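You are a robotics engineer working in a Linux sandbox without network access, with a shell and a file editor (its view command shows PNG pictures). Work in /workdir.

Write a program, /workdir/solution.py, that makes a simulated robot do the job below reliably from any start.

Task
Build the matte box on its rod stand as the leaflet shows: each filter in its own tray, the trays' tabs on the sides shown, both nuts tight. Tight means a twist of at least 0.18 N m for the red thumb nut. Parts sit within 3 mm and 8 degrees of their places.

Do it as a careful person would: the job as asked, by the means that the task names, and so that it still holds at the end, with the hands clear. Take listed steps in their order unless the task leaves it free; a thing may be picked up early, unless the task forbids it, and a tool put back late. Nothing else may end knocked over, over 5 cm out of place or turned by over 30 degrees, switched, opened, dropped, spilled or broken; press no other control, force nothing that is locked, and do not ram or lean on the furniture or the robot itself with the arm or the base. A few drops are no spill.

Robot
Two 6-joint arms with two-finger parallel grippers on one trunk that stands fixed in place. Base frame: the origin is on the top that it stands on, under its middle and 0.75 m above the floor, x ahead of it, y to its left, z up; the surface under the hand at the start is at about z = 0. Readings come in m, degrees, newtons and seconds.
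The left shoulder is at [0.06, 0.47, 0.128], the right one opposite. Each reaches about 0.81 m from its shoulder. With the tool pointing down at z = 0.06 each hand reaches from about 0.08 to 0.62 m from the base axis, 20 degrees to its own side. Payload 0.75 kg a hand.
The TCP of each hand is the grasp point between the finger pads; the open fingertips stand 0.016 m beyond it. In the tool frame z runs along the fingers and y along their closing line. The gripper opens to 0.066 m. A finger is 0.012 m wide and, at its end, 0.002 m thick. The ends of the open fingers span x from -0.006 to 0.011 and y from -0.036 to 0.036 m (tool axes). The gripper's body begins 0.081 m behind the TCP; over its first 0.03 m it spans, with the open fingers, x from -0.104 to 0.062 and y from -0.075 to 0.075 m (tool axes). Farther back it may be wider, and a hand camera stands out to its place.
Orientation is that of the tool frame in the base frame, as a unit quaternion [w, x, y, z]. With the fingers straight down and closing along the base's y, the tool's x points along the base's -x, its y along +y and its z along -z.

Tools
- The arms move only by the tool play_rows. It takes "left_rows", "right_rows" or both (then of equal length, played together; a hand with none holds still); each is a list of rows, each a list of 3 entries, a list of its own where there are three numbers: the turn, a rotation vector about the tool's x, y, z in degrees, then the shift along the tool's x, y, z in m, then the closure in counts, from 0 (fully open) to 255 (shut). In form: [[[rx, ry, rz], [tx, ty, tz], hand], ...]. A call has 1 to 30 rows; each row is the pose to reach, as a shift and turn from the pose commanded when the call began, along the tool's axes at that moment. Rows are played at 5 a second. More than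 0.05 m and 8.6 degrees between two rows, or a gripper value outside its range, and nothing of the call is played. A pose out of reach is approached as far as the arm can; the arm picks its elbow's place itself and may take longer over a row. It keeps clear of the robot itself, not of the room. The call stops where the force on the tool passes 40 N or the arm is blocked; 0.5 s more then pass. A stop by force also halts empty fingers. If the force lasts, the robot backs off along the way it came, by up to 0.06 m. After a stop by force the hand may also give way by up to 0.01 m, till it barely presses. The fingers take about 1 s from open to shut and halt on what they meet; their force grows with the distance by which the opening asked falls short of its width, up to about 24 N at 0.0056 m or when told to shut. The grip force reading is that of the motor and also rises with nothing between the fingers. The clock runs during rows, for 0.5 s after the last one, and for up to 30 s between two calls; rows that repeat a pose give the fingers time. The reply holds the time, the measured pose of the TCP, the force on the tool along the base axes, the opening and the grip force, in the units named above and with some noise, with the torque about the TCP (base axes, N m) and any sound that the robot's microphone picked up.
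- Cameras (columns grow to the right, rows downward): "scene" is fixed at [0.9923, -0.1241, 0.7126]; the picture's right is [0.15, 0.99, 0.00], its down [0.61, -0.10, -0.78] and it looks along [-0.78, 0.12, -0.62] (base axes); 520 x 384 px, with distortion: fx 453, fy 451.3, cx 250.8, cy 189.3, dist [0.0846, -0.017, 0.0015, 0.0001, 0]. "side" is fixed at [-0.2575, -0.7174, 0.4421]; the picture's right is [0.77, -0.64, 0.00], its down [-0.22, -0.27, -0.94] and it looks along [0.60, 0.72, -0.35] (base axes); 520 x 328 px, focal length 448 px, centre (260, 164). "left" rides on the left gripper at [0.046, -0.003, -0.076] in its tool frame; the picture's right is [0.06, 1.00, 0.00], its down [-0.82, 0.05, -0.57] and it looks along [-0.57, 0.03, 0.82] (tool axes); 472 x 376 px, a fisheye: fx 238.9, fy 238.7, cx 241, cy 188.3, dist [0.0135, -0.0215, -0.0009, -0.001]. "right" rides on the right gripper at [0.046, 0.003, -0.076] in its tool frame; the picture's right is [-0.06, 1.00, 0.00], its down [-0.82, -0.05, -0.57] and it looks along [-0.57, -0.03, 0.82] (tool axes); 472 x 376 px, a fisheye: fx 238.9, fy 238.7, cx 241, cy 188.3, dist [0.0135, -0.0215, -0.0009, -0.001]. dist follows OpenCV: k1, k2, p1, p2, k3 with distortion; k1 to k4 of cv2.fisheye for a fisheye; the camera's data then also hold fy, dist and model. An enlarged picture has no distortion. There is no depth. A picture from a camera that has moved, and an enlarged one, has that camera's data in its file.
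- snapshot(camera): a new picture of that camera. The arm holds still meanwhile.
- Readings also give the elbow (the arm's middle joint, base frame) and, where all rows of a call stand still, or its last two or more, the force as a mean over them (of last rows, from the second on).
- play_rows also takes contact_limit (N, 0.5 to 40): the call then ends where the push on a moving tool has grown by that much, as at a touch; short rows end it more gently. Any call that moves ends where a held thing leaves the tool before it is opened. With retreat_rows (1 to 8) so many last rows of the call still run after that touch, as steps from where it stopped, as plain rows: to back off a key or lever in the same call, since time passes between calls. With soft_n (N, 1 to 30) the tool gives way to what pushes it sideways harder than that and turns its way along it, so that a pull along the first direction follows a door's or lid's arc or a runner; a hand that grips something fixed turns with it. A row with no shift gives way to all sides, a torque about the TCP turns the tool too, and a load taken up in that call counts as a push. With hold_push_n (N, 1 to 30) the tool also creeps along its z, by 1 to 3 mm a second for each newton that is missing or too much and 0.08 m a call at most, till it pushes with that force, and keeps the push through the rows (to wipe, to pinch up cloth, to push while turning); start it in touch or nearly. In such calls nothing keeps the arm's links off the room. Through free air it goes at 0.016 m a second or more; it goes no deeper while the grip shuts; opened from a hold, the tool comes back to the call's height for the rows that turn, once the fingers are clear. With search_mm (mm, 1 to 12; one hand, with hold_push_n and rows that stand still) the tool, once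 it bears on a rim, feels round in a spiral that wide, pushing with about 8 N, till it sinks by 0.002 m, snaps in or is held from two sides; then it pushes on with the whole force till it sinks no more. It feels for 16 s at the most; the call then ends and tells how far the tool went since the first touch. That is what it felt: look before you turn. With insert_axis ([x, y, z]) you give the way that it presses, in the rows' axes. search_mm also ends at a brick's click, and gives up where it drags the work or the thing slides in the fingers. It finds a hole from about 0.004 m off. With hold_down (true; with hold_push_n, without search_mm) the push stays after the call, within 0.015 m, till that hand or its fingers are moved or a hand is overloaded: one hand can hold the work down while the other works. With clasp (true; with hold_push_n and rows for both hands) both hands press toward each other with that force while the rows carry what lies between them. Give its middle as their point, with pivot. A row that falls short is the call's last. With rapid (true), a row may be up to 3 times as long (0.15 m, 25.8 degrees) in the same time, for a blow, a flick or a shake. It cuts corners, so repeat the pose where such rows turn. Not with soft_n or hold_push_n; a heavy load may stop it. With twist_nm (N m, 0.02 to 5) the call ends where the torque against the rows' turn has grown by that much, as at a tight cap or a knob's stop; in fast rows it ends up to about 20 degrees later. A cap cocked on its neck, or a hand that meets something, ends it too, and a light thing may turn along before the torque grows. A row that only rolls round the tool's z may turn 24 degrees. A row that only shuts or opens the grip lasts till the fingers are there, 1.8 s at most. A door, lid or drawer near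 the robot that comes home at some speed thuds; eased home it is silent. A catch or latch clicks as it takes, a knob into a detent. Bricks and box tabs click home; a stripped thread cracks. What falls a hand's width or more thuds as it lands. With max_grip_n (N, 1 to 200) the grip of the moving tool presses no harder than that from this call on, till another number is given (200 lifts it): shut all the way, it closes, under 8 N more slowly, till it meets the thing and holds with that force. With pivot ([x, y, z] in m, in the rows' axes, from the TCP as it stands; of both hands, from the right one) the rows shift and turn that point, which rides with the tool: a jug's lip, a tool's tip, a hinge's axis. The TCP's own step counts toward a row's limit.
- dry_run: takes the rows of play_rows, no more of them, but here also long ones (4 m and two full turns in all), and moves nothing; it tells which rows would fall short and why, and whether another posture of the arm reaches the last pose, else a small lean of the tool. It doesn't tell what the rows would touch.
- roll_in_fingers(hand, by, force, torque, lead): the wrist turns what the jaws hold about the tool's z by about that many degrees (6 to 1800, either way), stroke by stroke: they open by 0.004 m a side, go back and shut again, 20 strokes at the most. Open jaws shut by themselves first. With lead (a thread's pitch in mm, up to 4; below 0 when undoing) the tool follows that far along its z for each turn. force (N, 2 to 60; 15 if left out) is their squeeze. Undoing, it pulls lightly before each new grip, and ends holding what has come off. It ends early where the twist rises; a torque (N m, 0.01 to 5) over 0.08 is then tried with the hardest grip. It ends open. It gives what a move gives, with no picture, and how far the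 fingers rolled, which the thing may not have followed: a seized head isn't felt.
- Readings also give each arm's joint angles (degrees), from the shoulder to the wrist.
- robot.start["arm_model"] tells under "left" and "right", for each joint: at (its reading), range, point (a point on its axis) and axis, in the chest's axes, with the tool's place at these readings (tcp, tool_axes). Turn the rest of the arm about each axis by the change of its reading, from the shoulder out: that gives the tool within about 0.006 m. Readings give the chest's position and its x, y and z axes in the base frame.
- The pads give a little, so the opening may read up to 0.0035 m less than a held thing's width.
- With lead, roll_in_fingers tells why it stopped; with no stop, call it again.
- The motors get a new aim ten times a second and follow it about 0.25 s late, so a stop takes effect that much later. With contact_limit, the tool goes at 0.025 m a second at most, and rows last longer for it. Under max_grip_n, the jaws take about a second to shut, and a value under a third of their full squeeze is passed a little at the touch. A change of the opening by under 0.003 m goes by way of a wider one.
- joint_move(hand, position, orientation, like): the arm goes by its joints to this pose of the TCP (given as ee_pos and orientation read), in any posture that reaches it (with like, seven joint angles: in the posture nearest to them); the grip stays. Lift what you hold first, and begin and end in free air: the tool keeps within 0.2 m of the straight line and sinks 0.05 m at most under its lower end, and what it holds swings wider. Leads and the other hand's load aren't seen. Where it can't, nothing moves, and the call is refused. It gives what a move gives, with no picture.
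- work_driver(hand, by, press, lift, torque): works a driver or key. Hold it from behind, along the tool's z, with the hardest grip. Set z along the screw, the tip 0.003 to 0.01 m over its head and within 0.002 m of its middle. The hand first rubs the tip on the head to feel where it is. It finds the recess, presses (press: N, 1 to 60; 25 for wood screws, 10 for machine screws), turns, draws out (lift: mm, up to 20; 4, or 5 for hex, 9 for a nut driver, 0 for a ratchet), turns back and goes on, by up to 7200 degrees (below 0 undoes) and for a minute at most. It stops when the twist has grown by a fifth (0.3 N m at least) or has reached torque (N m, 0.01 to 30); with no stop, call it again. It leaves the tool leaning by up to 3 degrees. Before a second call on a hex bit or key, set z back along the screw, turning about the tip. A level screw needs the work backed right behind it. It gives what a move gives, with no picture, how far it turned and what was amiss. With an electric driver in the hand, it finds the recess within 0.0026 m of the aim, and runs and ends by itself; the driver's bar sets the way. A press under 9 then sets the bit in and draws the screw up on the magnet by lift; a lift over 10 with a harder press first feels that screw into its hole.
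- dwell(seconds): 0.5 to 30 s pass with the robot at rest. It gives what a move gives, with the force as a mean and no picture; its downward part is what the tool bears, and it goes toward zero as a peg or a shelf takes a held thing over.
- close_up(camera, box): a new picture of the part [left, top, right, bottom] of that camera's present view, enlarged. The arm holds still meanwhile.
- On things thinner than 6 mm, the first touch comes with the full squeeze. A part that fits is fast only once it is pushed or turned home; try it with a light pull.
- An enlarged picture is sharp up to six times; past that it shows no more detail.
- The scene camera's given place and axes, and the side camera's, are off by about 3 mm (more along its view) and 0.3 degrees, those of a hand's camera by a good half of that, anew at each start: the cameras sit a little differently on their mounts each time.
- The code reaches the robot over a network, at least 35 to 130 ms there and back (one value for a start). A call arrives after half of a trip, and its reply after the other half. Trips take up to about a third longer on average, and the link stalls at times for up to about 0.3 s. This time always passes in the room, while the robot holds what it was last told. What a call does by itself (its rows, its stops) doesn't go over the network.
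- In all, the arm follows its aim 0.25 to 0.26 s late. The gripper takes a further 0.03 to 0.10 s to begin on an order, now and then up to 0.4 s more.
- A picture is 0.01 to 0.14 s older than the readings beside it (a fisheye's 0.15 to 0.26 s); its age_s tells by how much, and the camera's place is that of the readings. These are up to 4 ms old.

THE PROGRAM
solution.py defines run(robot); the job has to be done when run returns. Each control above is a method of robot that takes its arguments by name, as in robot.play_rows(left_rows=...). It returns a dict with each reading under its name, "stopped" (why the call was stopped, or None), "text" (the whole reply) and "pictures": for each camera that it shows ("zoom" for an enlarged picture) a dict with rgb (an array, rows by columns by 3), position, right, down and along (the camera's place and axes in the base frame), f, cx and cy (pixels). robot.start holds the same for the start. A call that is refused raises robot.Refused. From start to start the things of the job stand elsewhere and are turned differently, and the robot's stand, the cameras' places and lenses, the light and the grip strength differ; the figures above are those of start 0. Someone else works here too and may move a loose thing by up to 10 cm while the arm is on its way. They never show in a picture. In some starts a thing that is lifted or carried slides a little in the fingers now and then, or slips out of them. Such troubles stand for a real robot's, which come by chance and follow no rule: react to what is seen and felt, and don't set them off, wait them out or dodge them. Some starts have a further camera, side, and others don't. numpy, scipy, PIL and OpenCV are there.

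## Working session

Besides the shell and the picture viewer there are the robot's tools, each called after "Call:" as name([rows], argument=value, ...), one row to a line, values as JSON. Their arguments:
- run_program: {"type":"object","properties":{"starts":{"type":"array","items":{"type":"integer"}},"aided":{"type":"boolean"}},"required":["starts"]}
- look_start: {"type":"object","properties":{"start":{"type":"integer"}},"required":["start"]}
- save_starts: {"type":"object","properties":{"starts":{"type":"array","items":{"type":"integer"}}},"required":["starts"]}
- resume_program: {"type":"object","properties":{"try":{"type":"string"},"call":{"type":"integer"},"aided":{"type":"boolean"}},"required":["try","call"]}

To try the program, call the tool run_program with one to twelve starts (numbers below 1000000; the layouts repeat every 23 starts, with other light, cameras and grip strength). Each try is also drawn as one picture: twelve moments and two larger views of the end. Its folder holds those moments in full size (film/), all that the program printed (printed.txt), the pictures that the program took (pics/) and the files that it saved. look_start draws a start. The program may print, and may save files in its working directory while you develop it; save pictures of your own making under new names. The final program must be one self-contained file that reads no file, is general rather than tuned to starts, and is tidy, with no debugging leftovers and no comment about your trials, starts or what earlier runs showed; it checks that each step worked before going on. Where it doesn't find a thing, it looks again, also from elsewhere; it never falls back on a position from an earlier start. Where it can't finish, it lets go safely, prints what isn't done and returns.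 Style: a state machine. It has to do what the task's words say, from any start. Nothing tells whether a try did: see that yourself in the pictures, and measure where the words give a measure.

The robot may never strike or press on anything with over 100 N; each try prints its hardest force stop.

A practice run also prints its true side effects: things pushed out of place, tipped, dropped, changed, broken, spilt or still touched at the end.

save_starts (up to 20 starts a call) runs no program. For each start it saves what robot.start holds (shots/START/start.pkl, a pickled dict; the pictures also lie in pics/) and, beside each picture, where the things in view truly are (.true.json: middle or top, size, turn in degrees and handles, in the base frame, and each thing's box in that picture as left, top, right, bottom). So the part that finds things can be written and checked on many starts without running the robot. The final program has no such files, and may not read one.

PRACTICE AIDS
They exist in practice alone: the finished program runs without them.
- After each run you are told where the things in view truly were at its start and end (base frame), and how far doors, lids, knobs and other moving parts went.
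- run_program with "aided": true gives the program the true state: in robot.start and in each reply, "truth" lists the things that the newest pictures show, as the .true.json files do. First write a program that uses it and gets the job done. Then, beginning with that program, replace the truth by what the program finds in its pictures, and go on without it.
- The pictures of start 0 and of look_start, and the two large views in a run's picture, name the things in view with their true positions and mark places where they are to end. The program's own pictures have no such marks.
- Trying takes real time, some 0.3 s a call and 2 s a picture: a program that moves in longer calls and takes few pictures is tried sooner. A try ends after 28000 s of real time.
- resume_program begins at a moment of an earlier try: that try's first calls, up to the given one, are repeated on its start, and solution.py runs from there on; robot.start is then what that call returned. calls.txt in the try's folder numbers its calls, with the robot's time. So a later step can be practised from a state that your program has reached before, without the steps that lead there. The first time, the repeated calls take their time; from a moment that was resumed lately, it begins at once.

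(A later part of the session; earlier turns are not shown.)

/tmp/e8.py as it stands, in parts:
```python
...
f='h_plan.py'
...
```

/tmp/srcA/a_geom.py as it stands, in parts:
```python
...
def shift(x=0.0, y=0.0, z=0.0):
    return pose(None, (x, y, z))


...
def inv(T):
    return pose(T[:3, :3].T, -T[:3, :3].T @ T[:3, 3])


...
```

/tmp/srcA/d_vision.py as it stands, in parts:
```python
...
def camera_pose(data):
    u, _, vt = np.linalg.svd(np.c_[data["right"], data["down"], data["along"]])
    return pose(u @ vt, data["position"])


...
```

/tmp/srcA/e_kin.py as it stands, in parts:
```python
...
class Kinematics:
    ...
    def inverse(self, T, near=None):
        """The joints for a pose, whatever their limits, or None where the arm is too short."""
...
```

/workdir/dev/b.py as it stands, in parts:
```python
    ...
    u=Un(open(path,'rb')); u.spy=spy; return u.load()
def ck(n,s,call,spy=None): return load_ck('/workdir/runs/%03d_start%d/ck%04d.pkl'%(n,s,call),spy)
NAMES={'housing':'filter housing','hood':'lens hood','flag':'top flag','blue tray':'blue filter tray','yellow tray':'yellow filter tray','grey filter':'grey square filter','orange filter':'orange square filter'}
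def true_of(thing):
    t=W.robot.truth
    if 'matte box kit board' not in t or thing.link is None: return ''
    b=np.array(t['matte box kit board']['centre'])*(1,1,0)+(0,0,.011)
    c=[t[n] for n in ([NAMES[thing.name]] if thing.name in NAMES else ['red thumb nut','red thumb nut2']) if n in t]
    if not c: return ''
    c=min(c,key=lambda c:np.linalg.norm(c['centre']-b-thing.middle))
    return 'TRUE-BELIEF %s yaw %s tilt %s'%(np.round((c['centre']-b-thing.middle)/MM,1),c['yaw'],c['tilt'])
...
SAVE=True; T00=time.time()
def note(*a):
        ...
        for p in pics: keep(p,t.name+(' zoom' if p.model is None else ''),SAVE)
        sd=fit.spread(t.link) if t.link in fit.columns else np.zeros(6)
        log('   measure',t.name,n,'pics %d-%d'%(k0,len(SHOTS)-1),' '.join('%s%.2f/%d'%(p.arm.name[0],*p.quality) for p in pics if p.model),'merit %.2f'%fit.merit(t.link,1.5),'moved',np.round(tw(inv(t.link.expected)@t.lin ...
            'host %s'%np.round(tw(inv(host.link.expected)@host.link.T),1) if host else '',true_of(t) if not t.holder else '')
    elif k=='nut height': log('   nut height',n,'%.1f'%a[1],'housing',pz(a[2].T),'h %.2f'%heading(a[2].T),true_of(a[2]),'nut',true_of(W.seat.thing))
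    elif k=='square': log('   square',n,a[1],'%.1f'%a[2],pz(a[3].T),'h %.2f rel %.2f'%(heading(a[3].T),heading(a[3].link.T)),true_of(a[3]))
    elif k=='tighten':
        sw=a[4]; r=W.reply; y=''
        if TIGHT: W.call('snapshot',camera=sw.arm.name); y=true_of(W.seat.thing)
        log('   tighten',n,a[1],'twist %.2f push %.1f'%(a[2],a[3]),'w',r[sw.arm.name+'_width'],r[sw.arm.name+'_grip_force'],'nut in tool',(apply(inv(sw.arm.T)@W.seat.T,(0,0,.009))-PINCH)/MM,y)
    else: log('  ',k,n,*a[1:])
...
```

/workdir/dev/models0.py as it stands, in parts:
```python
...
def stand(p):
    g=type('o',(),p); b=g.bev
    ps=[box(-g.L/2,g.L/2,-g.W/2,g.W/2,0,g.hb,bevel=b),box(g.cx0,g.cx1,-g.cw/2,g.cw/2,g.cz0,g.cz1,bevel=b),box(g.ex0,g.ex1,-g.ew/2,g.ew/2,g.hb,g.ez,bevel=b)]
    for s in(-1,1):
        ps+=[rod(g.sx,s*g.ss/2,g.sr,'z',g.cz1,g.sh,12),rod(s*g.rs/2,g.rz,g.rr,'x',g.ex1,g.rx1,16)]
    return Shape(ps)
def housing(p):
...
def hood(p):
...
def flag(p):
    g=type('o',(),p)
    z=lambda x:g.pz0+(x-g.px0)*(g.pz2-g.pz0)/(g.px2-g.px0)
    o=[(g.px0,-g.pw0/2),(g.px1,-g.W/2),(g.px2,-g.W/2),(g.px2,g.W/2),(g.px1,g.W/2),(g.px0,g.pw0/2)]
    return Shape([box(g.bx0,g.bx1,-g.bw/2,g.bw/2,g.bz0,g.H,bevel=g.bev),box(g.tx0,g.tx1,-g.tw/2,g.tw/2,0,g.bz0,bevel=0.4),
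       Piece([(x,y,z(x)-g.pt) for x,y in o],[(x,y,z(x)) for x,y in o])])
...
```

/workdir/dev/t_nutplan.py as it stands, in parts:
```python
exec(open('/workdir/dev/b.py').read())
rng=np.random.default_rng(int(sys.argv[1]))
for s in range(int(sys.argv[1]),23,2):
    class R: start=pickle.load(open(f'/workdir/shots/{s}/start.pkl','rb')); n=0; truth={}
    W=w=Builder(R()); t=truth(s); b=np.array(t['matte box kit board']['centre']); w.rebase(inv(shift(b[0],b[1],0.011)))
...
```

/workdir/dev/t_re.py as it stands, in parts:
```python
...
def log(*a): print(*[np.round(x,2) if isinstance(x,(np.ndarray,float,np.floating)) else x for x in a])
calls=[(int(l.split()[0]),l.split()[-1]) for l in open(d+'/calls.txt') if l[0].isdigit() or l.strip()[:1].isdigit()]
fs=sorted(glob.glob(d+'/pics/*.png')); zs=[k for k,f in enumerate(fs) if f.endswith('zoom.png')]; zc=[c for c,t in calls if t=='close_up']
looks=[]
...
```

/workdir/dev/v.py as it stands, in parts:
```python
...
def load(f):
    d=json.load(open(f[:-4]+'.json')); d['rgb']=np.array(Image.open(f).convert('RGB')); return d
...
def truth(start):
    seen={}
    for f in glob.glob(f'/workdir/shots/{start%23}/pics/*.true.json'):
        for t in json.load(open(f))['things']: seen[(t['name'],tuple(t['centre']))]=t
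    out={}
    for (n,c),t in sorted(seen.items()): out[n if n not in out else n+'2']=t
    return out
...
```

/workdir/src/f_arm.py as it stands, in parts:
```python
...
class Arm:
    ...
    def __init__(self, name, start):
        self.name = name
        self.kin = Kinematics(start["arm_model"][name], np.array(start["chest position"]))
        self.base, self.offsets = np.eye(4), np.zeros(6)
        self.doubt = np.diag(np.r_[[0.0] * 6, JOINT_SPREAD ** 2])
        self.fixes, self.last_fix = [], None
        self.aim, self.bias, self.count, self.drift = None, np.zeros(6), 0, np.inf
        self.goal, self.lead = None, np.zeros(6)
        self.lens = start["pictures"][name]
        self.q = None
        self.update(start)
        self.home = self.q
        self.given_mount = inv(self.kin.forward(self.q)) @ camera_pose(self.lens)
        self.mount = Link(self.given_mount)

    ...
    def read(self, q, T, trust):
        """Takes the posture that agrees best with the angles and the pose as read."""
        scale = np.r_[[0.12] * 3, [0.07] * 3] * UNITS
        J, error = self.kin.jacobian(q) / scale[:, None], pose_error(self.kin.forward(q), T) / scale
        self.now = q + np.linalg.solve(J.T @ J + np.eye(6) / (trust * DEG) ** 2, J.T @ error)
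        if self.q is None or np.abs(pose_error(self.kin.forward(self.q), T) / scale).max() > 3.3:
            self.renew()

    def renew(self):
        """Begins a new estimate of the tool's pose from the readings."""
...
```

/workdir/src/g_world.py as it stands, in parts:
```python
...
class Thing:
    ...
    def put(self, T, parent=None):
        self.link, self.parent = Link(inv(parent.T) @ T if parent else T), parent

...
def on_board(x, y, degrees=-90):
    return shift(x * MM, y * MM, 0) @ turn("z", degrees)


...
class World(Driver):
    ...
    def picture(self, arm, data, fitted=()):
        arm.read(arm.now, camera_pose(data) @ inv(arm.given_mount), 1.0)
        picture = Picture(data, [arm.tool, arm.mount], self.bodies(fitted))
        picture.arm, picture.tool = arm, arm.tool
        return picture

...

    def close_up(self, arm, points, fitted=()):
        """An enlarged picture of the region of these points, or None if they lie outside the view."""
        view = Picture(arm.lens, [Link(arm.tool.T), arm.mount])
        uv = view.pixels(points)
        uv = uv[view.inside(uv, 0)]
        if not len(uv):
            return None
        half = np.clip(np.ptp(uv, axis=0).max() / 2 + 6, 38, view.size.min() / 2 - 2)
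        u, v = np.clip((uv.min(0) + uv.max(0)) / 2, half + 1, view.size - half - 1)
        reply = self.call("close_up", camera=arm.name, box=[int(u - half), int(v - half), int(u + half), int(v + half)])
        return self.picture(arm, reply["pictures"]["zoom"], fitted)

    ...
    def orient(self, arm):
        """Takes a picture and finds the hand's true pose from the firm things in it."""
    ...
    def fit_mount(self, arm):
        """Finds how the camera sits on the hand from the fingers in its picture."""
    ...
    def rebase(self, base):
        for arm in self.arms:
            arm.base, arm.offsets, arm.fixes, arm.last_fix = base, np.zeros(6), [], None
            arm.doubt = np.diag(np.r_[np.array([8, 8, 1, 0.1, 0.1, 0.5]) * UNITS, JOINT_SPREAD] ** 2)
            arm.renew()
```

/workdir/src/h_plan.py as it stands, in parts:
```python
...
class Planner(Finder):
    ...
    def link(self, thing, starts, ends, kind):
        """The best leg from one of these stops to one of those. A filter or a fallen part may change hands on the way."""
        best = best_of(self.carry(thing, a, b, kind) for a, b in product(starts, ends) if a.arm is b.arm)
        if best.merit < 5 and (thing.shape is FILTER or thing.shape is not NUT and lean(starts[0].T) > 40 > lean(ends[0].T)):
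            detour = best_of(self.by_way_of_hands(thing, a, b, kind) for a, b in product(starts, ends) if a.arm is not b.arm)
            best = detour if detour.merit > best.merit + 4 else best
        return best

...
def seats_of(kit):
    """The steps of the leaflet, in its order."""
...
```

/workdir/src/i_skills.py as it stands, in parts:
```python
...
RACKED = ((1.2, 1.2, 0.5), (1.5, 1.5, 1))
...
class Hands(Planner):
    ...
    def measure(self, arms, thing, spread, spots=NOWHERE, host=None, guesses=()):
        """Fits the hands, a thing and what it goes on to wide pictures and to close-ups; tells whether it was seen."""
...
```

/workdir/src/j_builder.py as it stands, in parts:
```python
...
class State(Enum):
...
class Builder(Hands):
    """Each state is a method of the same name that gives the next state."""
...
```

```bash
cd /workdir; cat > dev/t_skew.py <<'EOF'
exec(open('/workdir/dev/b.py').read())
n,s,first,last=map(int,sys.argv[1:5]); d='/workdir/runs/%03d_start%d'%(n,s)
class R: start=pickle.load(open(f'/workdir/shots/{s}/start.pkl','rb')); n=0; truth={}
W=w=Builder(R()); w.state=State.FIT; SAVE=False
def log(*a): pass
calls=[(int(l.split()[0]),l.split()[-1]) for l in open(d+'/calls.txt') if l.strip()[:1].isdigit()]
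fs=sorted(glob.glob(d+'/pics/*.png')); zs=[k for k,f in enumerate(fs) if f.endswith('zoom.png')]; zc=[c for c,t in calls if t=='close_up']
looks=[]
for k,c in zip(zs,zc):
    if first<=c<=last:
        if k-1 in zs: looks[-1]['z'].append(load(fs[k]))
        else:
            m=2 if dict(calls)[c-2]=='snapshot' else 1
            looks.append(dict(c=c,w=[(fs[j].split('_')[-1][:-4],load(fs[j])) for j in range(k-m,k)],z=[load(fs[k])]))
for a in w.arms: w.fit_mount(a)
b=truth(s)['matte box kit board']['centre']; w.rebase(inv(shift(b[0],b[1],0.011)))
seats=seats_of(w); w.hood.last_seen=w.flag.last_seen=np.zeros(3)
seat=seats[0]; seat.thing.put(seat.T,seat.host); seat.thing.firm=True; seat.thing.seat=seat
def place(arm,data):
    T=camera_pose(data)@inv(arm.given_mount); arm.read(arm.kin.inverse(T),T,1.0)
def snap(arm,fitted=()): return w.picture(arm,dict(cur['w'])[arm.name],fitted)
def close(arm,points,fitted=()):
    P=dict(cur['w'])[arm.name]['position']
    for k,z in enumerate(cur['z']):
        if np.linalg.norm(np.subtract(z['position'],P))<0.01: return w.picture(arm,cur['z'][k],fitted)
w.snapshot,w.close_up=snap,close
for cur in looks[:2]*2:
    for nm,data in cur['w']: a=getattr(w,nm); place(a,data); a.renew(); p=w.orient(a)
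for cur in looks:
    for nm,data in cur['w']: place(getattr(w,nm),data)
    eyes=[getattr(w,nm) for nm,_ in cur['w']]
    w.housing.put(seat.T,w.stand)
    ok=w.measure(eyes,w.housing,RACKED)
    print(cur['c'],[e.name for e in eyes],ok,'housing',tw(inv(seat.local)@w.housing.link.T).round(2),'stand',tw(inv(on_board(-110,-5))@w.stand.T).round(2),flush=True)
EOF
(timeout 170 python3 dev/t_skew.py 43 111 130 250 > /tmp/a0.txt 2>&1 & timeout 170 python3 dev/t_skew.py 43 110 128 235 > /tmp/a1.txt 2>&1; wait); cat /tmp/a0.txt; echo; cat /tmp/a1.txt
```

```text
135 ['right', 'left'] True housing [ 1.31  0.31 -0.16  0.26 -0.71 -0.18] stand [0. 0. 0. 0. 0. 0.]
141 ['left'] True housing [ 0.63 -0.14  0.22  0.37 -0.05  0.32] stand [0. 0. 0. 0. 0. 0.]
152 ['left'] True housing [ 1.22 -0.17 -0.06  0.34 -0.19  0.36] stand [0. 0. 0. 0. 0. 0.]
156 ['left'] True housing [ 0.93  0.17  0.04  1.33 -0.32  0.94] stand [0. 0. 0. 0. 0. 0.]
173 ['left'] True housing [ 1.3  -0.45  0.02  0.24 -0.88  0.19] stand [0. 0. 0. 0. 0. 0.]
190 ['left'] True housing [ 0.82 -0.3   0.38  0.19 -0.37 -1.13] stand [0. 0. 0. 0. 0. 0.]
215 ['left'] True housing [ 0.86 -0.12 -0.25 -0.04 -0.37 -1.09] stand [0. 0. 0. 0. 0. 0.]
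221 ['right'] True housing [ 0.48  0.45  0.38 -0.4  -0.07 -0.88] stand [0. 0. 0. 0. 0. 0.]
233 ['right', 'left'] True housing [ 0.76  0.16 -0.29  0.14 -0.41 -0.74] stand [0. 0. 0. 0. 0. 0.]
238 ['right', 'left'] True housing [ 0.91  0.23 -0.01  0.11 -0.61 -0.98] stand [0. 0. 0. 0. 0. 0.]
244 ['right', 'left'] True housing [ 0.88  0.5  -0.15 -0.12 -0.47 -1.02] stand [0. 0. 0. 0. 0. 0.]

129 ['right', 'left'] True housing [ 1.19 -0.35  0.21 -0.03 -0.3  -0.12] stand [0. 0. 0. 0. 0. 0.]
135 ['left'] True housing [ 0.81 -0.07  0.15 -0.01  0.01  0.35] stand [0. 0. 0. 0. 0. 0.]
146 ['left'] True housing [ 0.92 -0.2   0.12  0.11 -0.08  0.22] stand [0. 0. 0. 0. 0. 0.]
150 ['left'] True housing [ 1.38 -1.1   0.08  0.16 -0.78 -0.04] stand [0. 0. 0. 0. 0. 0.]
170 ['left'] True housing [ 1.02 -1.29  0.29 -0.77 -0.52 -0.76] stand [0. 0. 0. 0. 0. 0.]
184 ['left'] True housing [ 1.03 -1.4   0.41 -0.48 -0.71 -0.27] stand [0. 0. 0. 0. 0. 0.]
211 ['left'] True housing [ 1.17 -0.35 -0.16 -0.07 -0.15  0.48] stand [0. 0. 0. 0. 0. 0.]
215 ['left'] False housing [0. 0. 0. 0. 0. 0.] stand [0. 0. 0. 0. 0. 0.]
227 ['left', 'right'] True housing [ 1.23 -0.81 -0.08  0.14  0.21  0.1 ] stand [0. 0. 0. 0. 0. 0.]
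232 ['left', 'right'] True housing [ 0.74 -0.15 -0.39  0.23  0.22  0.24] stand [0. 0. 0. 0. 0. 0.]
```

Call:
run_program(starts=[92,97,100,103], aided=false)

```text
start 92: the program ran to its end; ended at 1546 s after 646 calls; force stops 0; side effects: none; picture: runs/045_start92/film.png
truly, at the start (base frame, m): filter housing middle [0.484, 0.279, 0.064], turned -92.0 degrees; blue filter tray middle [0.256, 0.08, 0.076], turned -90.0 degrees; yellow filter tray middle [0.234, 0.138, 0.076], turned 90.0 degrees; grey square filter middle [0.245, 0.242, 0.061], turned -90.0 degrees; orange square filter middle [0.245, 0.192, 0.061], turned -90.0 degrees; lens hood middle [0.156, -0.339, 0.072], turned -105.0 degrees; top flag middle [0.415, -0.342, 0.035], turned -90.0 degrees; red thumb nut middle [0.385, -0.092, 0.018], turned -67.0 degrees; red thumb nut middle [0.169, -0.033, 0.018], turned 107.0 degrees; rod stand middle [0.295, -0.075, 0.042], turned -90.0 degrees; matte box kit board middle [0.405, -0.07, 0.024], turned -90.0 degrees; matte box leaflet middle [0.566, -0.07, 0.144], turned -90.0 degrees
truly, at the end (base frame, m): filter housing middle [0.296, -0.058, 0.104], turned -90.0 degrees; blue filter tray middle [0.307, -0.076, 0.122], turned -90.0 degrees; yellow filter tray middle [0.285, -0.09, 0.122], turned 90.0 degrees; grey square filter middle [0.296, -0.076, 0.113], turned -90.0 degrees; orange square filter middle [0.297, -0.09, 0.113], turned 90.0 degrees; lens hood middle [0.295, -0.132, 0.118], turned -90.0 degrees; top flag middle [0.296, -0.172, 0.185], turned -90.0 degrees; red thumb nut middle [0.323, -0.025, 0.064], turned 177.0 degrees; red thumb nut middle [0.267, -0.025, 0.064], turned -3.0 degrees
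   80 s  housing: rest with the left hand
  113 s  housing: fit with the right hand
  190 s  housing: in its place
  190 s  first nut: rest with the right hand
  268 s  first nut: fit with the right hand
  636 s  first nut: in its place
  636 s  second nut: fit with the left hand
  643 s  setback in TAKE: the second nut isn't where it was
  663 s  second nut: fit with the left hand
 1008 s  second nut: in its place
 1008 s  blue tray: fit with the right hand
 1074 s  blue tray: in its place
 1074 s  grey filter: pass with the left hand
 1183 s  grey filter: in its place
 1183 s  yellow tray: fit with the right hand
 1257 s  yellow tray: in its place
 1257 s  orange filter: pass with the left hand
 1372 s  orange filter: in its place
 1372 s  hood: fit with the right hand
 1447 s  hood: in its place
 1447 s  flag: fit with the right hand
 1529 s  flag: in its place
The matte box is built.

start 97: the program ran to its end; ended at 1457 s after 631 calls; force stops 0; side effects: none; picture: runs/045_start97/film.png
truly, at the start (base frame, m): filter housing middle [0.381, 0.252, 0.064], turned 124.0 degrees; blue filter tray middle [0.206, 0.08, 0.076], turned -90.0 degrees; yellow filter tray middle [0.184, 0.138, 0.076], turned 90.0 degrees; grey square filter middle [0.195, 0.242, 0.061], turned -90.0 degrees; orange square filter middle [0.195, 0.192, 0.061], turned -90.0 degrees; lens hood middle [0.142, -0.347, 0.072], turned -104.0 degrees; top flag middle [0.365, -0.342, 0.035], turned -90.0 degrees; red thumb nut middle [0.351, -0.092, 0.018], turned -146.0 degrees; red thumb nut middle [0.386, 0.038, 0.018], turned 134.0 degrees; rod stand middle [0.245, -0.075, 0.042], turned -90.0 degrees; matte box kit board middle [0.355, -0.07, 0.024],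 turned -90.0 degrees; matte box leaflet middle [0.516, -0.07, 0.144], turned -90.0 degrees
truly, at the end (base frame, m): filter housing middle [0.246, -0.057, 0.104], turned -90.0 degrees; blue filter tray middle [0.257, -0.076, 0.122], turned -90.0 degrees; yellow filter tray middle [0.234, -0.09, 0.122], turned 90.0 degrees; grey square filter middle [0.246, -0.075, 0.113], turned -90.0 degrees; orange square filter middle [0.245, -0.091, 0.113], turned 90.0 degrees; lens hood middle [0.246, -0.131, 0.118], turned -90.0 degrees; top flag middle [0.246, -0.172, 0.185], turned -90.0 degrees; red thumb nut middle [0.217, -0.025, 0.064], turned -22.0 degrees; red thumb nut middle [0.273, -0.025, 0.064], turned 72.0 degrees
   70 s  housing: rest with the left hand
  113 s  housing: fit with the right hand
  188 s  housing: in its place
  188 s  first nut: fit with the left hand
  538 s  first nut: in its place
  538 s  second nut: fit with the right hand
  874 s  second nut: in its place
  874 s  blue tray: fit with the right hand
  955 s  blue tray: in its place
  955 s  grey filter: pass with the left hand
 1062 s  grey filter: in its place
 1062 s  yellow tray: fit with the left hand
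 1144 s  yellow tray: in its place
 1144 s  orange filter: pass with the left hand
 1268 s  orange filter: in its place
 1268 s  hood: fit with the right hand
 1337 s  hood: in its place
 1337 s  flag: fit with the right hand
 1440 s  flag: in its place
The matte box is built.

start 100: the program ran to its end; ended at 1515 s after 638 calls; force stops 0; side effects: none; picture: runs/045_start100/film.png
truly, at the start (base frame, m): filter housing middle [0.488, 0.173, 0.064], turned 108.0 degrees; blue filter tray middle [0.306, 0.03, 0.076], turned -90.0 degrees; yellow filter tray middle [0.284, 0.088, 0.076], turned 90.0 degrees; grey square filter middle [0.295, 0.192, 0.061], turned -90.0 degrees; orange square filter middle [0.295, 0.142, 0.061], turned -90.0 degrees; lens hood middle [0.215, -0.399, 0.072], turned 53.0 degrees; top flag middle [0.457, -0.475, 0.009], turned -89.0 degrees; red thumb nut middle [0.183, -0.277, 0.01], turned -50.0 degrees; red thumb nut middle [0.25, -0.26, 0.018], turned -171.0 degrees; rod stand middle [0.345, -0.125, 0.042], turned -90.0 degrees; matte box kit board middle [0.455, -0.12, 0.024], turned -90.0 degrees; matte box leaflet middle [0.616, -0.12, 0.144], turned -90.0 degrees
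truly, at the end (base frame, m): filter housing middle [0.345, -0.108, 0.104], turned -90.0 degrees; blue filter tray middle [0.356, -0.126, 0.122], turned -90.0 degrees; yellow filter tray middle [0.334, -0.14, 0.122], turned 90.0 degrees; grey square filter middle [0.345, -0.126, 0.113], turned 90.0 degrees; orange square filter middle [0.345, -0.14, 0.113], turned 90.0 degrees; lens hood middle [0.345, -0.182, 0.118], turned -90.0 degrees; top flag middle [0.346, -0.222, 0.185], turned -90.0 degrees; red thumb nut middle [0.317, -0.075, 0.064], turned -154.0 degrees; red thumb nut middle [0.373, -0.075, 0.064], turned -39.0 degrees
   83 s  housing: rest with the left hand
  123 s  housing: fit with the right hand
  199 s  housing: in its place
  199 s  first nut: fit with the right hand
  594 s  first nut: in its place
  594 s  second nut: fit with the right hand
  907 s  second nut: in its place
  907 s  blue tray: fit with the right hand
  980 s  blue tray: in its place
  980 s  grey filter: pass with the left hand
 1108 s  grey filter: in its place
 1108 s  yellow tray: fit with the right hand
 1193 s  yellow tray: in its place
 1193 s  orange filter: pass with the left hand
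 1314 s  orange filter: in its place
 1314 s  hood: fit with the right hand
 1400 s  hood: in its place
 1400 s  flag: fit with the right hand
 1498 s  flag: in its place
The matte box is built.

start 103: the program ran to its end; ended at 1732 s after 701 calls; force stops 0; side effects: none; picture: runs/045_start103/film.png
truly, at the start (base frame, m): filter housing middle [0.433, 0.232, 0.064], turned -170.0 degrees; blue filter tray middle [0.256, 0.08, 0.076], turned -90.0 degrees; yellow filter tray middle [0.234, 0.138, 0.076], turned 90.0 degrees; grey square filter middle [0.245, 0.242, 0.061], turned -90.0 degrees; orange square filter middle [0.245, 0.192, 0.061], turned -90.0 degrees; lens hood middle [0.172, -0.317, 0.072], turned 40.0 degrees; top flag middle [0.462, -0.429, 0.009], turned -74.0 degrees; red thumb nut middle [0.135, -0.103, 0.013], turned 78.0 degrees; red thumb nut middle [0.354, -0.253, 0.018], turned 34.0 degrees; rod stand middle [0.295, -0.075, 0.042], turned -90.0 degrees; matte box kit board middle [0.405, -0.07, 0.024], turned -90.0 degrees; matte box leaflet middle [0.566, -0.07, 0.144], turned -90.0 degrees
truly, at the end (base frame, m): filter housing middle [0.294, -0.058, 0.104], turned -90.0 degrees; blue filter tray middle [0.306, -0.076, 0.122], turned -90.0 degrees; yellow filter tray middle [0.284, -0.09, 0.122], turned 90.0 degrees; grey square filter middle [0.295, -0.075, 0.113], turned 90.0 degrees; orange square filter middle [0.295, -0.09, 0.113], turned 91.0 degrees; lens hood middle [0.294, -0.132, 0.118], turned -90.0 degrees; top flag middle [0.294, -0.172, 0.185], turned -90.0 degrees; red thumb nut middle [0.267, -0.025, 0.064], turned -105.0 degrees; red thumb nut middle [0.323, -0.025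, 0.064], turned -74.0 degrees
   76 s  housing: rest with the left hand
  108 s  housing: fit with the right hand
  201 s  housing: in its place
  201 s  first nut: fit with the right hand
  610 s  first nut: in its place
  610 s  second nut: rest with the right hand
  688 s  second nut: rest with the left hand
  759 s  second nut: fit with the right hand
  782 s  second nut: fit with the right hand
 1142 s  second nut: in its place
 1142 s  blue tray: fit with the right hand
 1218 s  blue tray: in its place
 1218 s  grey filter: pass with the left hand
 1343 s  grey filter: in its place
 1343 s  yellow tray: fit with the right hand
 1432 s  yellow tray: in its place
 1432 s  orange filter: pass with the left hand
 1549 s  orange filter: in its place
 1549 s  hood: fit with the right hand
 1616 s  hood: in its place
 1616 s  flag: fit with the right hand
 1715 s  flag: in its place
The matte box is built.
```

```bash
cd /workdir; cmp solution.py old/sol_0041.py && echo same; sed -n 1,45p solution.py; echo ...; grep -nE "note\(|open\(|pickle|truth|imwrite|\.save\(|exec\(|TODO|debug|trial|sleep" solution.py; echo "--- comments"; grep -nE "^\s*#|  # " solution.py | cut -c1-150; echo "--- prints"; grep -n "print(" solution.py | cut -c1-170; python3 -m pyflakes solution.py 2>&1 | head
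```

```text
same
"""Builds a matte box on its rod stand with two arms.

The kit's parts and the robot are modelled as solids. Fitting their edges to the hand cameras' pictures tells where
the parts lie and where the soft arms truly are. A planner picks the hand and the grip for each carry, and a state
machine (Builder, at the end) goes through the leaflet's steps, checks each, and recovers from what went amiss.
"""

from contextlib import suppress
from enum import Enum, auto
from functools import cache, cached_property
from itertools import product

import cv2
import numpy as np
from scipy.sparse.csgraph import dijkstra
from scipy.spatial import ConvexHull
from scipy.spatial.distance import cdist
from scipy.spatial.transform import Rotation

MM = 1e-3
DEG = np.pi / 180
UP = np.array([0.0, 0.0, 1.0])


# ---------------------------------------------------------------- poses (4 x 4 matrices)

def unit(v):
    v = np.asarray(v, float)
    return v / (np.linalg.norm(v, axis=-1, keepdims=True) + 1e-12)


def pose(rotation=None, position=(0, 0, 0)):
    T = np.eye(4)
    if rotation is not None:
        T[:3, :3] = rotation
    T[:3, 3] = position
    return T


def shift(x=0.0, y=0.0, z=0.0):
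    return pose(None, (x, y, z))


def rotvec_matrix(v):
    return cv2.Rodrigues(np.asarray(v, float))[0]
...
--- comments
25:# ---------------------------------------------------------------- poses (4 x 4 matrices)
115:# ---------------------------------------------------------------- solids
273:# ---------------------------------------------------------------- the kit and the robot, in mm
274:# A part's frame has its origin under its middle, z up, and x toward the front of the finished matte box.
275:# The board's frame has its origin in the middle of its top, and x toward the leaflet.
336:# ---------------------------------------------------------------- seeing: solids fitted to pictures
712:# ---------------------------------------------------------------- the arms' geometry
788:# ---------------------------------------------------------------- the arms: where they truly are, and moving them
1021:# ---------------------------------------------------------------- the world: things, free ways and looks
1125:    # ---- free ways
1231:    # ---- looks
1351:# ---------------------------------------------------------------- finding the loose things
1645:# ---------------------------------------------------------------- grips, and choosing among them
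2137:# ---------------------------------------------------------------- skills: taking, carrying, fitting and screwing
2183:    # ---- measuring
2223:    # ---- taking and leaving
2333:    # ---- fitting a part into its seat
2450:    # ---- screwing a nut down
2525:# ---------------------------------------------------------------- the state machine
--- prints
2566:        print(f"{self.reply['time']:5.0f} s  {words}")
2710:            print(f"The {nut.name} is as tight as the fingers get it, but the wrist didn't feel {TWIST} N m.")
2749:            print(f"Stopped: {self.trouble}. Not done: " + ", ".join(seat.thing.name for seat in self.todo) + ".")
2751:            print("The matte box is built.")
python3.13: No module named pyflakes
```

View /workdir/runs/045_start103/film.png

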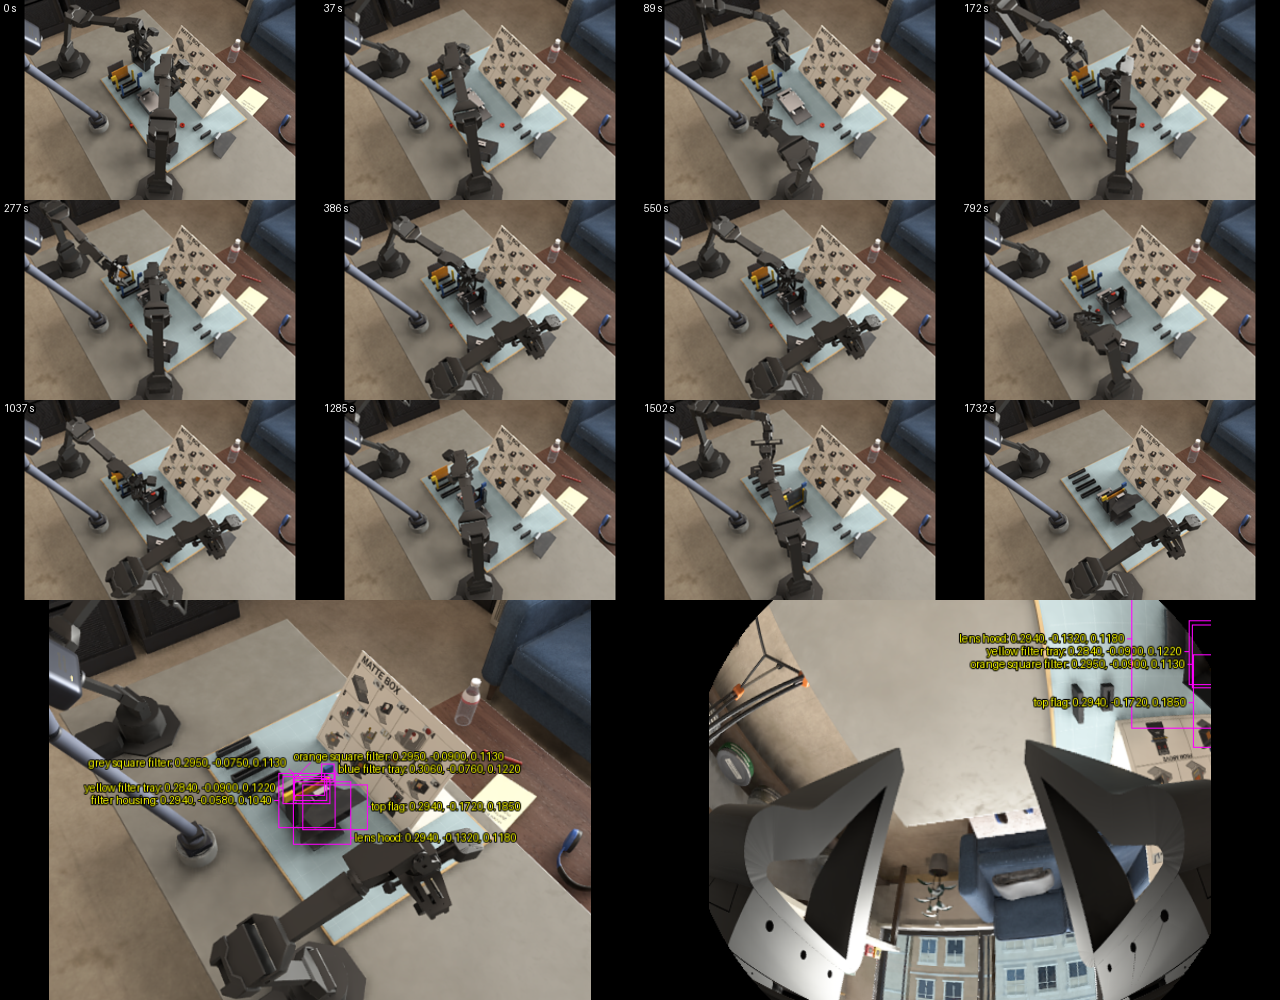

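Call:
run_program(starts=[104,106,112,113], aided=false)

```text
start 104: the program ran to its end; ended at 1536 s after 664 calls; force stops 0; side effects: none; picture: runs/046_start104/film.png
truly, at the start (base frame, m): filter housing middle [0.447, 0.235, 0.064], turned -62.0 degrees; blue filter tray middle [0.206, 0.08, 0.076], turned -90.0 degrees; yellow filter tray middle [0.184, 0.138, 0.076], turned 90.0 degrees; grey square filter middle [0.195, 0.242, 0.061], turned -90.0 degrees; orange square filter middle [0.195, 0.192, 0.061], turned -90.0 degrees; lens hood middle [0.293, -0.254, 0.072], turned 92.0 degrees; top flag middle [0.224, -0.397, 0.008], turned 88.0 degrees; red thumb nut middle [0.101, -0.169, 0.018], turned 121.0 degrees; red thumb nut middle [0.328, -0.067, 0.018], turned 42.0 degrees; rod stand middle [0.245, -0.075, 0.042], turned -90.0 degrees; matte box kit board middle [0.355, -0.07, 0.024], turned -90.0 degrees; matte box leaflet middle [0.516, -0.07, 0.144], turned -90.0 degrees
truly, at the end (base frame, m): filter housing middle [0.244, -0.058, 0.104], turned -90.0 degrees; blue filter tray middle [0.256, -0.076, 0.122], turned -90.0 degrees; yellow filter tray middle [0.234, -0.09, 0.122], turned 90.0 degrees; grey square filter middle [0.245, -0.076, 0.113], turned -90.0 degrees; orange square filter middle [0.245, -0.09, 0.113], turned 90.0 degrees; lens hood middle [0.245, -0.132, 0.118], turned -90.0 degrees; top flag middle [0.245, -0.173, 0.185], turned -90.0 degrees; red thumb nut middle [0.273, -0.025, 0.064], turned 86.0 degrees; red thumb nut middle [0.217, -0.025, 0.064], turned -13.0 degrees
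   74 s  housing: rest with the left hand
  114 s  housing: fit with the right hand
  176 s  housing: in its place
  176 s  first nut: fit with the right hand
  510 s  first nut: in its place
  510 s  second nut: fit with the left hand
  816 s  second nut: in its place
  816 s  blue tray: fit with the right hand
  892 s  blue tray: in its place
  892 s  grey filter: pass with the left hand
 1002 s  grey filter: in its place
 1002 s  yellow tray: fit with the left hand
 1077 s  yellow tray: in its place
 1077 s  orange filter: pass with the left hand
 1250 s  orange filter: in its place
 1250 s  hood: fit with the right hand
 1289 s  setback in FIT: the hood slipped out of the fingers
 1344 s  hood: fit with the right hand
 1434 s  hood: in its place
 1434 s  flag: fit with the right hand
 1519 s  flag: in its place
The matte box is built.

start 106: the program ran to its end; ended at 1451 s after 621 calls; force stops 0; side effects: none; picture: runs/046_start106/film.png
truly, at the start (base frame, m): filter housing middle [0.482, 0.25, 0.061], turned -157.0 degrees; blue filter tray middle [0.306, 0.03, 0.076], turned -90.0 degrees; yellow filter tray middle [0.284, 0.088, 0.076], turned 90.0 degrees; grey square filter middle [0.295, 0.192, 0.061], turned -90.0 degrees; orange square filter middle [0.295, 0.142, 0.061], turned -90.0 degrees; lens hood middle [0.274, -0.426, 0.072], turned 109.0 degrees; top flag middle [0.465, -0.392, 0.035], turned -90.0 degrees; red thumb nut middle [0.331, -0.266, 0.018], turned 18.0 degrees; red thumb nut middle [0.177, -0.243, 0.013], turned -88.0 degrees; rod stand middle [0.345, -0.125, 0.042], turned -90.0 degrees; matte box kit board middle [0.455, -0.12, 0.024], turned -90.0 degrees; matte box leaflet middle [0.616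, -0.12, 0.144], turned -90.0 degrees
truly, at the end (base frame, m): filter housing middle [0.344, -0.108, 0.104], turned -90.0 degrees; blue filter tray middle [0.354, -0.127, 0.122], turned -90.0 degrees; yellow filter tray middle [0.333, -0.141, 0.122], turned 90.0 degrees; grey square filter middle [0.344, -0.128, 0.113], turned 90.0 degrees; orange square filter middle [0.344, -0.141, 0.113], turned 91.0 degrees; lens hood middle [0.343, -0.182, 0.118], turned -90.0 degrees; top flag middle [0.343, -0.222, 0.185], turned -90.0 degrees; red thumb nut middle [0.373, -0.075, 0.064], turned 19.0 degrees; red thumb nut middle [0.317, -0.075, 0.064], turned -40.0 degrees
   63 s  housing: rest with the left hand
  100 s  housing: fit with the right hand
  173 s  housing: in its place
  173 s  first nut: fit with the right hand
  508 s  first nut: in its place
  508 s  second nut: fit with the right hand
  826 s  second nut: in its place
  826 s  blue tray: fit with the right hand
  899 s  blue tray: in its place
  899 s  grey filter: pass with the left hand
 1026 s  grey filter: in its place
 1026 s  yellow tray: fit with the right hand
 1129 s  yellow tray: in its place
 1129 s  orange filter: pass with the left hand
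 1256 s  orange filter: in its place
 1256 s  hood: fit with the right hand
 1344 s  hood: in its place
 1344 s  flag: fit with the right hand
 1433 s  flag: in its place
The matte box is built.

start 112: the program ran to its end; ended at 1518 s after 660 calls; force stops 0; side effects: none; picture: runs/046_start112/film.png
truly, at the start (base frame, m): filter housing middle [0.429, 0.25, 0.064], turned 144.0 degrees; blue filter tray middle [0.206, 0.08, 0.076], turned -90.0 degrees; yellow filter tray middle [0.184, 0.138, 0.076], turned 90.0 degrees; grey square filter middle [0.195, 0.242, 0.061], turned -90.0 degrees; orange square filter middle [0.195, 0.192, 0.061], turned -90.0 degrees; lens hood middle [0.125, -0.312, 0.072], turned -94.0 degrees; top flag middle [0.406, -0.394, 0.028], turned 111.0 degrees; red thumb nut middle [0.356, 0.058, 0.018], turned -12.0 degrees; red thumb nut middle [0.378, -0.161, 0.018], turned 143.0 degrees; rod stand middle [0.245, -0.075, 0.042], turned -90.0 degrees; matte box leaflet middle [0.516, -0.07, 0.144], turned -90.0 degrees; matte box kit board middle [0.355, -0.07, 0.024], turned -90.0 degrees
truly, at the end (base frame, m): filter housing middle [0.245, -0.058, 0.104], turned -89.0 degrees; blue filter tray middle [0.257, -0.077, 0.122], turned -89.0 degrees; yellow filter tray middle [0.234, -0.09, 0.122], turned 91.0 degrees; grey square filter middle [0.246, -0.077, 0.113], turned -89.0 degrees; orange square filter middle [0.245, -0.09, 0.113], turned 91.0 degrees; lens hood middle [0.246, -0.131, 0.118], turned -89.0 degrees; top flag middle [0.246, -0.172, 0.185], turned -89.0 degrees; red thumb nut middle [0.273, -0.025, 0.064], turned -65.0 degrees; red thumb nut middle [0.217, -0.025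, 0.064], turned 118.0 degrees
  112 s  housing: rest with the left hand
  156 s  housing: fit with the right hand
  223 s  housing: in its place
  223 s  first nut: fit with the left hand
  233 s  setback in TAKE: the first nut isn't where it was
  266 s  first nut: fit with the left hand
  624 s  first nut: in its place
  624 s  second nut: fit with the right hand
  958 s  second nut: in its place
  958 s  blue tray: fit with the right hand
 1039 s  blue tray: in its place
 1039 s  grey filter: pass with the left hand
 1155 s  grey filter: in its place
 1155 s  yellow tray: fit with the left hand
 1231 s  yellow tray: in its place
 1231 s  orange filter: pass with the left hand
 1345 s  orange filter: in its place
 1345 s  hood: fit with the right hand
 1425 s  hood: in its place
 1425 s  flag: fit with the right hand
 1501 s  flag: in its place
The matte box is built.

start 113: the program ran to its end; ended at 1427 s after 634 calls; force stops 0; side effects: none; picture: runs/046_start113/film.png
truly, at the start (base frame, m): filter housing middle [0.453, 0.247, 0.064], turned 62.0 degrees; blue filter tray middle [0.256, 0.08, 0.076], turned -90.0 degrees; yellow filter tray middle [0.234, 0.138, 0.076], turned 90.0 degrees; grey square filter middle [0.245, 0.242, 0.061], turned -90.0 degrees; orange square filter middle [0.245, 0.192, 0.061], turned -90.0 degrees; lens hood middle [0.173, -0.287, 0.072], turned -7.0 degrees; top flag middle [0.383, -0.405, 0.025], turned 33.0 degrees; red thumb nut middle [0.403, -0.04, 0.018], turned -30.0 degrees; red thumb nut middle [0.425, -0.152, 0.018], turned 34.0 degrees; rod stand middle [0.295, -0.075, 0.042], turned -90.0 degrees; matte box kit board middle [0.405, -0.07, 0.024], turned -90.0 degrees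; matte box leaflet middle [0.566, -0.07, 0.144], turned -90.0 degrees
truly, at the end (base frame, m): filter housing middle [0.294, -0.058, 0.104], turned -90.0 degrees; blue filter tray middle [0.305, -0.076, 0.122], turned -90.0 degrees; yellow filter tray middle [0.283, -0.09, 0.122], turned 90.0 degrees; grey square filter middle [0.294, -0.076, 0.113], turned -90.0 degrees; orange square filter middle [0.294, -0.089, 0.113], turned 90.0 degrees; lens hood middle [0.294, -0.131, 0.118], turned -90.0 degrees; top flag middle [0.294, -0.172, 0.185], turned -90.0 degrees; red thumb nut middle [0.267, -0.025, 0.064], turned -156.0 degrees; red thumb nut middle [0.323, -0.025, 0.064], turned 23.0 degrees
   72 s  housing: rest with the left hand
  108 s  second nut: rest with the right hand
  167 s  housing: fit with the right hand
  235 s  housing: in its place
  235 s  first nut: fit with the right hand
  579 s  first nut: in its place
  579 s  second nut: fit with the left hand
  883 s  second nut: in its place
  883 s  blue tray: fit with the right hand
  962 s  blue tray: in its place
  962 s  grey filter: pass with the left hand
 1078 s  grey filter: in its place
 1078 s  yellow tray: fit with the left hand
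 1158 s  yellow tray: in its place
 1158 s  orange filter: pass with the left hand
 1263 s  orange filter: in its place
 1263 s  hood: fit with the right hand
 1334 s  hood: in its place
 1334 s  flag: fit with the right hand
 1410 s  flag: in its place
The matte box is built.
```

```bash
cd /workdir; cmp solution.py old/sol_0041.py && echo unchanged; grep -il "wrist didn't feel" runs/04[2356]_start*/printed.txt; grep -H setback runs/04[2356]_start*/printed.txt | cut -c6-; ls runs/046_start104 runs/046_start104/film | tr '\n' ' '; awk '$2>1262 && $2<1300' runs/046_start104/calls.txt | tr '\n' ';'
```

```text
unchanged
042_start118/printed.txt: 1011 s  setback in PASS: the left arm found no way
043_start107/printed.txt: 1060 s  setback in TAKE: the fingers missed the yellow tray
045_start92/printed.txt:  643 s  setback in TAKE: the second nut isn't where it was
046_start104/printed.txt: 1289 s  setback in FIT: the hood slipped out of the fingers
046_start112/printed.txt:  233 s  setback in TAKE: the first nut isn't where it was
runs/046_start104: calls.txt film film.png pics printed.txt solution.py  runs/046_start104/film: 00_0s.png 01_36s.png 02_98s.png 03_150s.png 04_237s.png 05_338s.png 06_531s.png 07_746s.png 08_925s.png 09_1086s.png 10_1342s.png 11_1536s.png 554 1267.9 s play_rows;555 1271.0 s play_rows;556 1271.1 s snapshot;557 1271.5 s close_up;558 1273.5 s play_rows;559 1274.8 s play_rows;560 1276.2 s play_rows;561 1278.3 s play_rows;562 1279.9 s play_rows;563 1282.0 s play_rows;564 1286.4 s play_rows;565 1289.4 s play_rows;566 1291.9 s play_rows;567 1292.7 s joint_move;568 1295.9 s play_rows;569 1295.9 s snapshot;570 1298.6 s play_rows;571 1298.7 s snapshot;
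```

View /workdir/runs/046_start104/film.png

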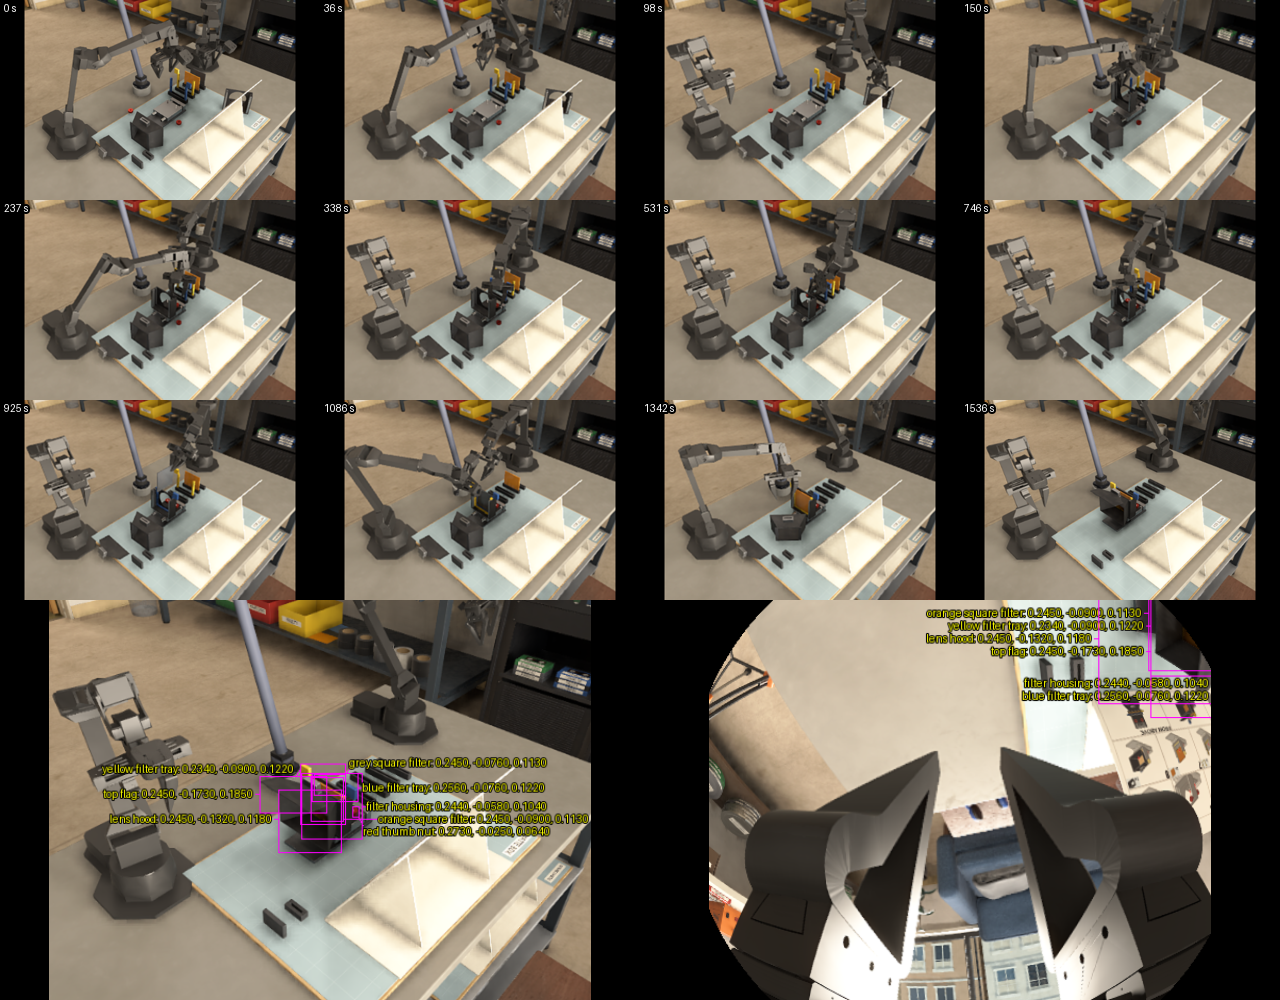

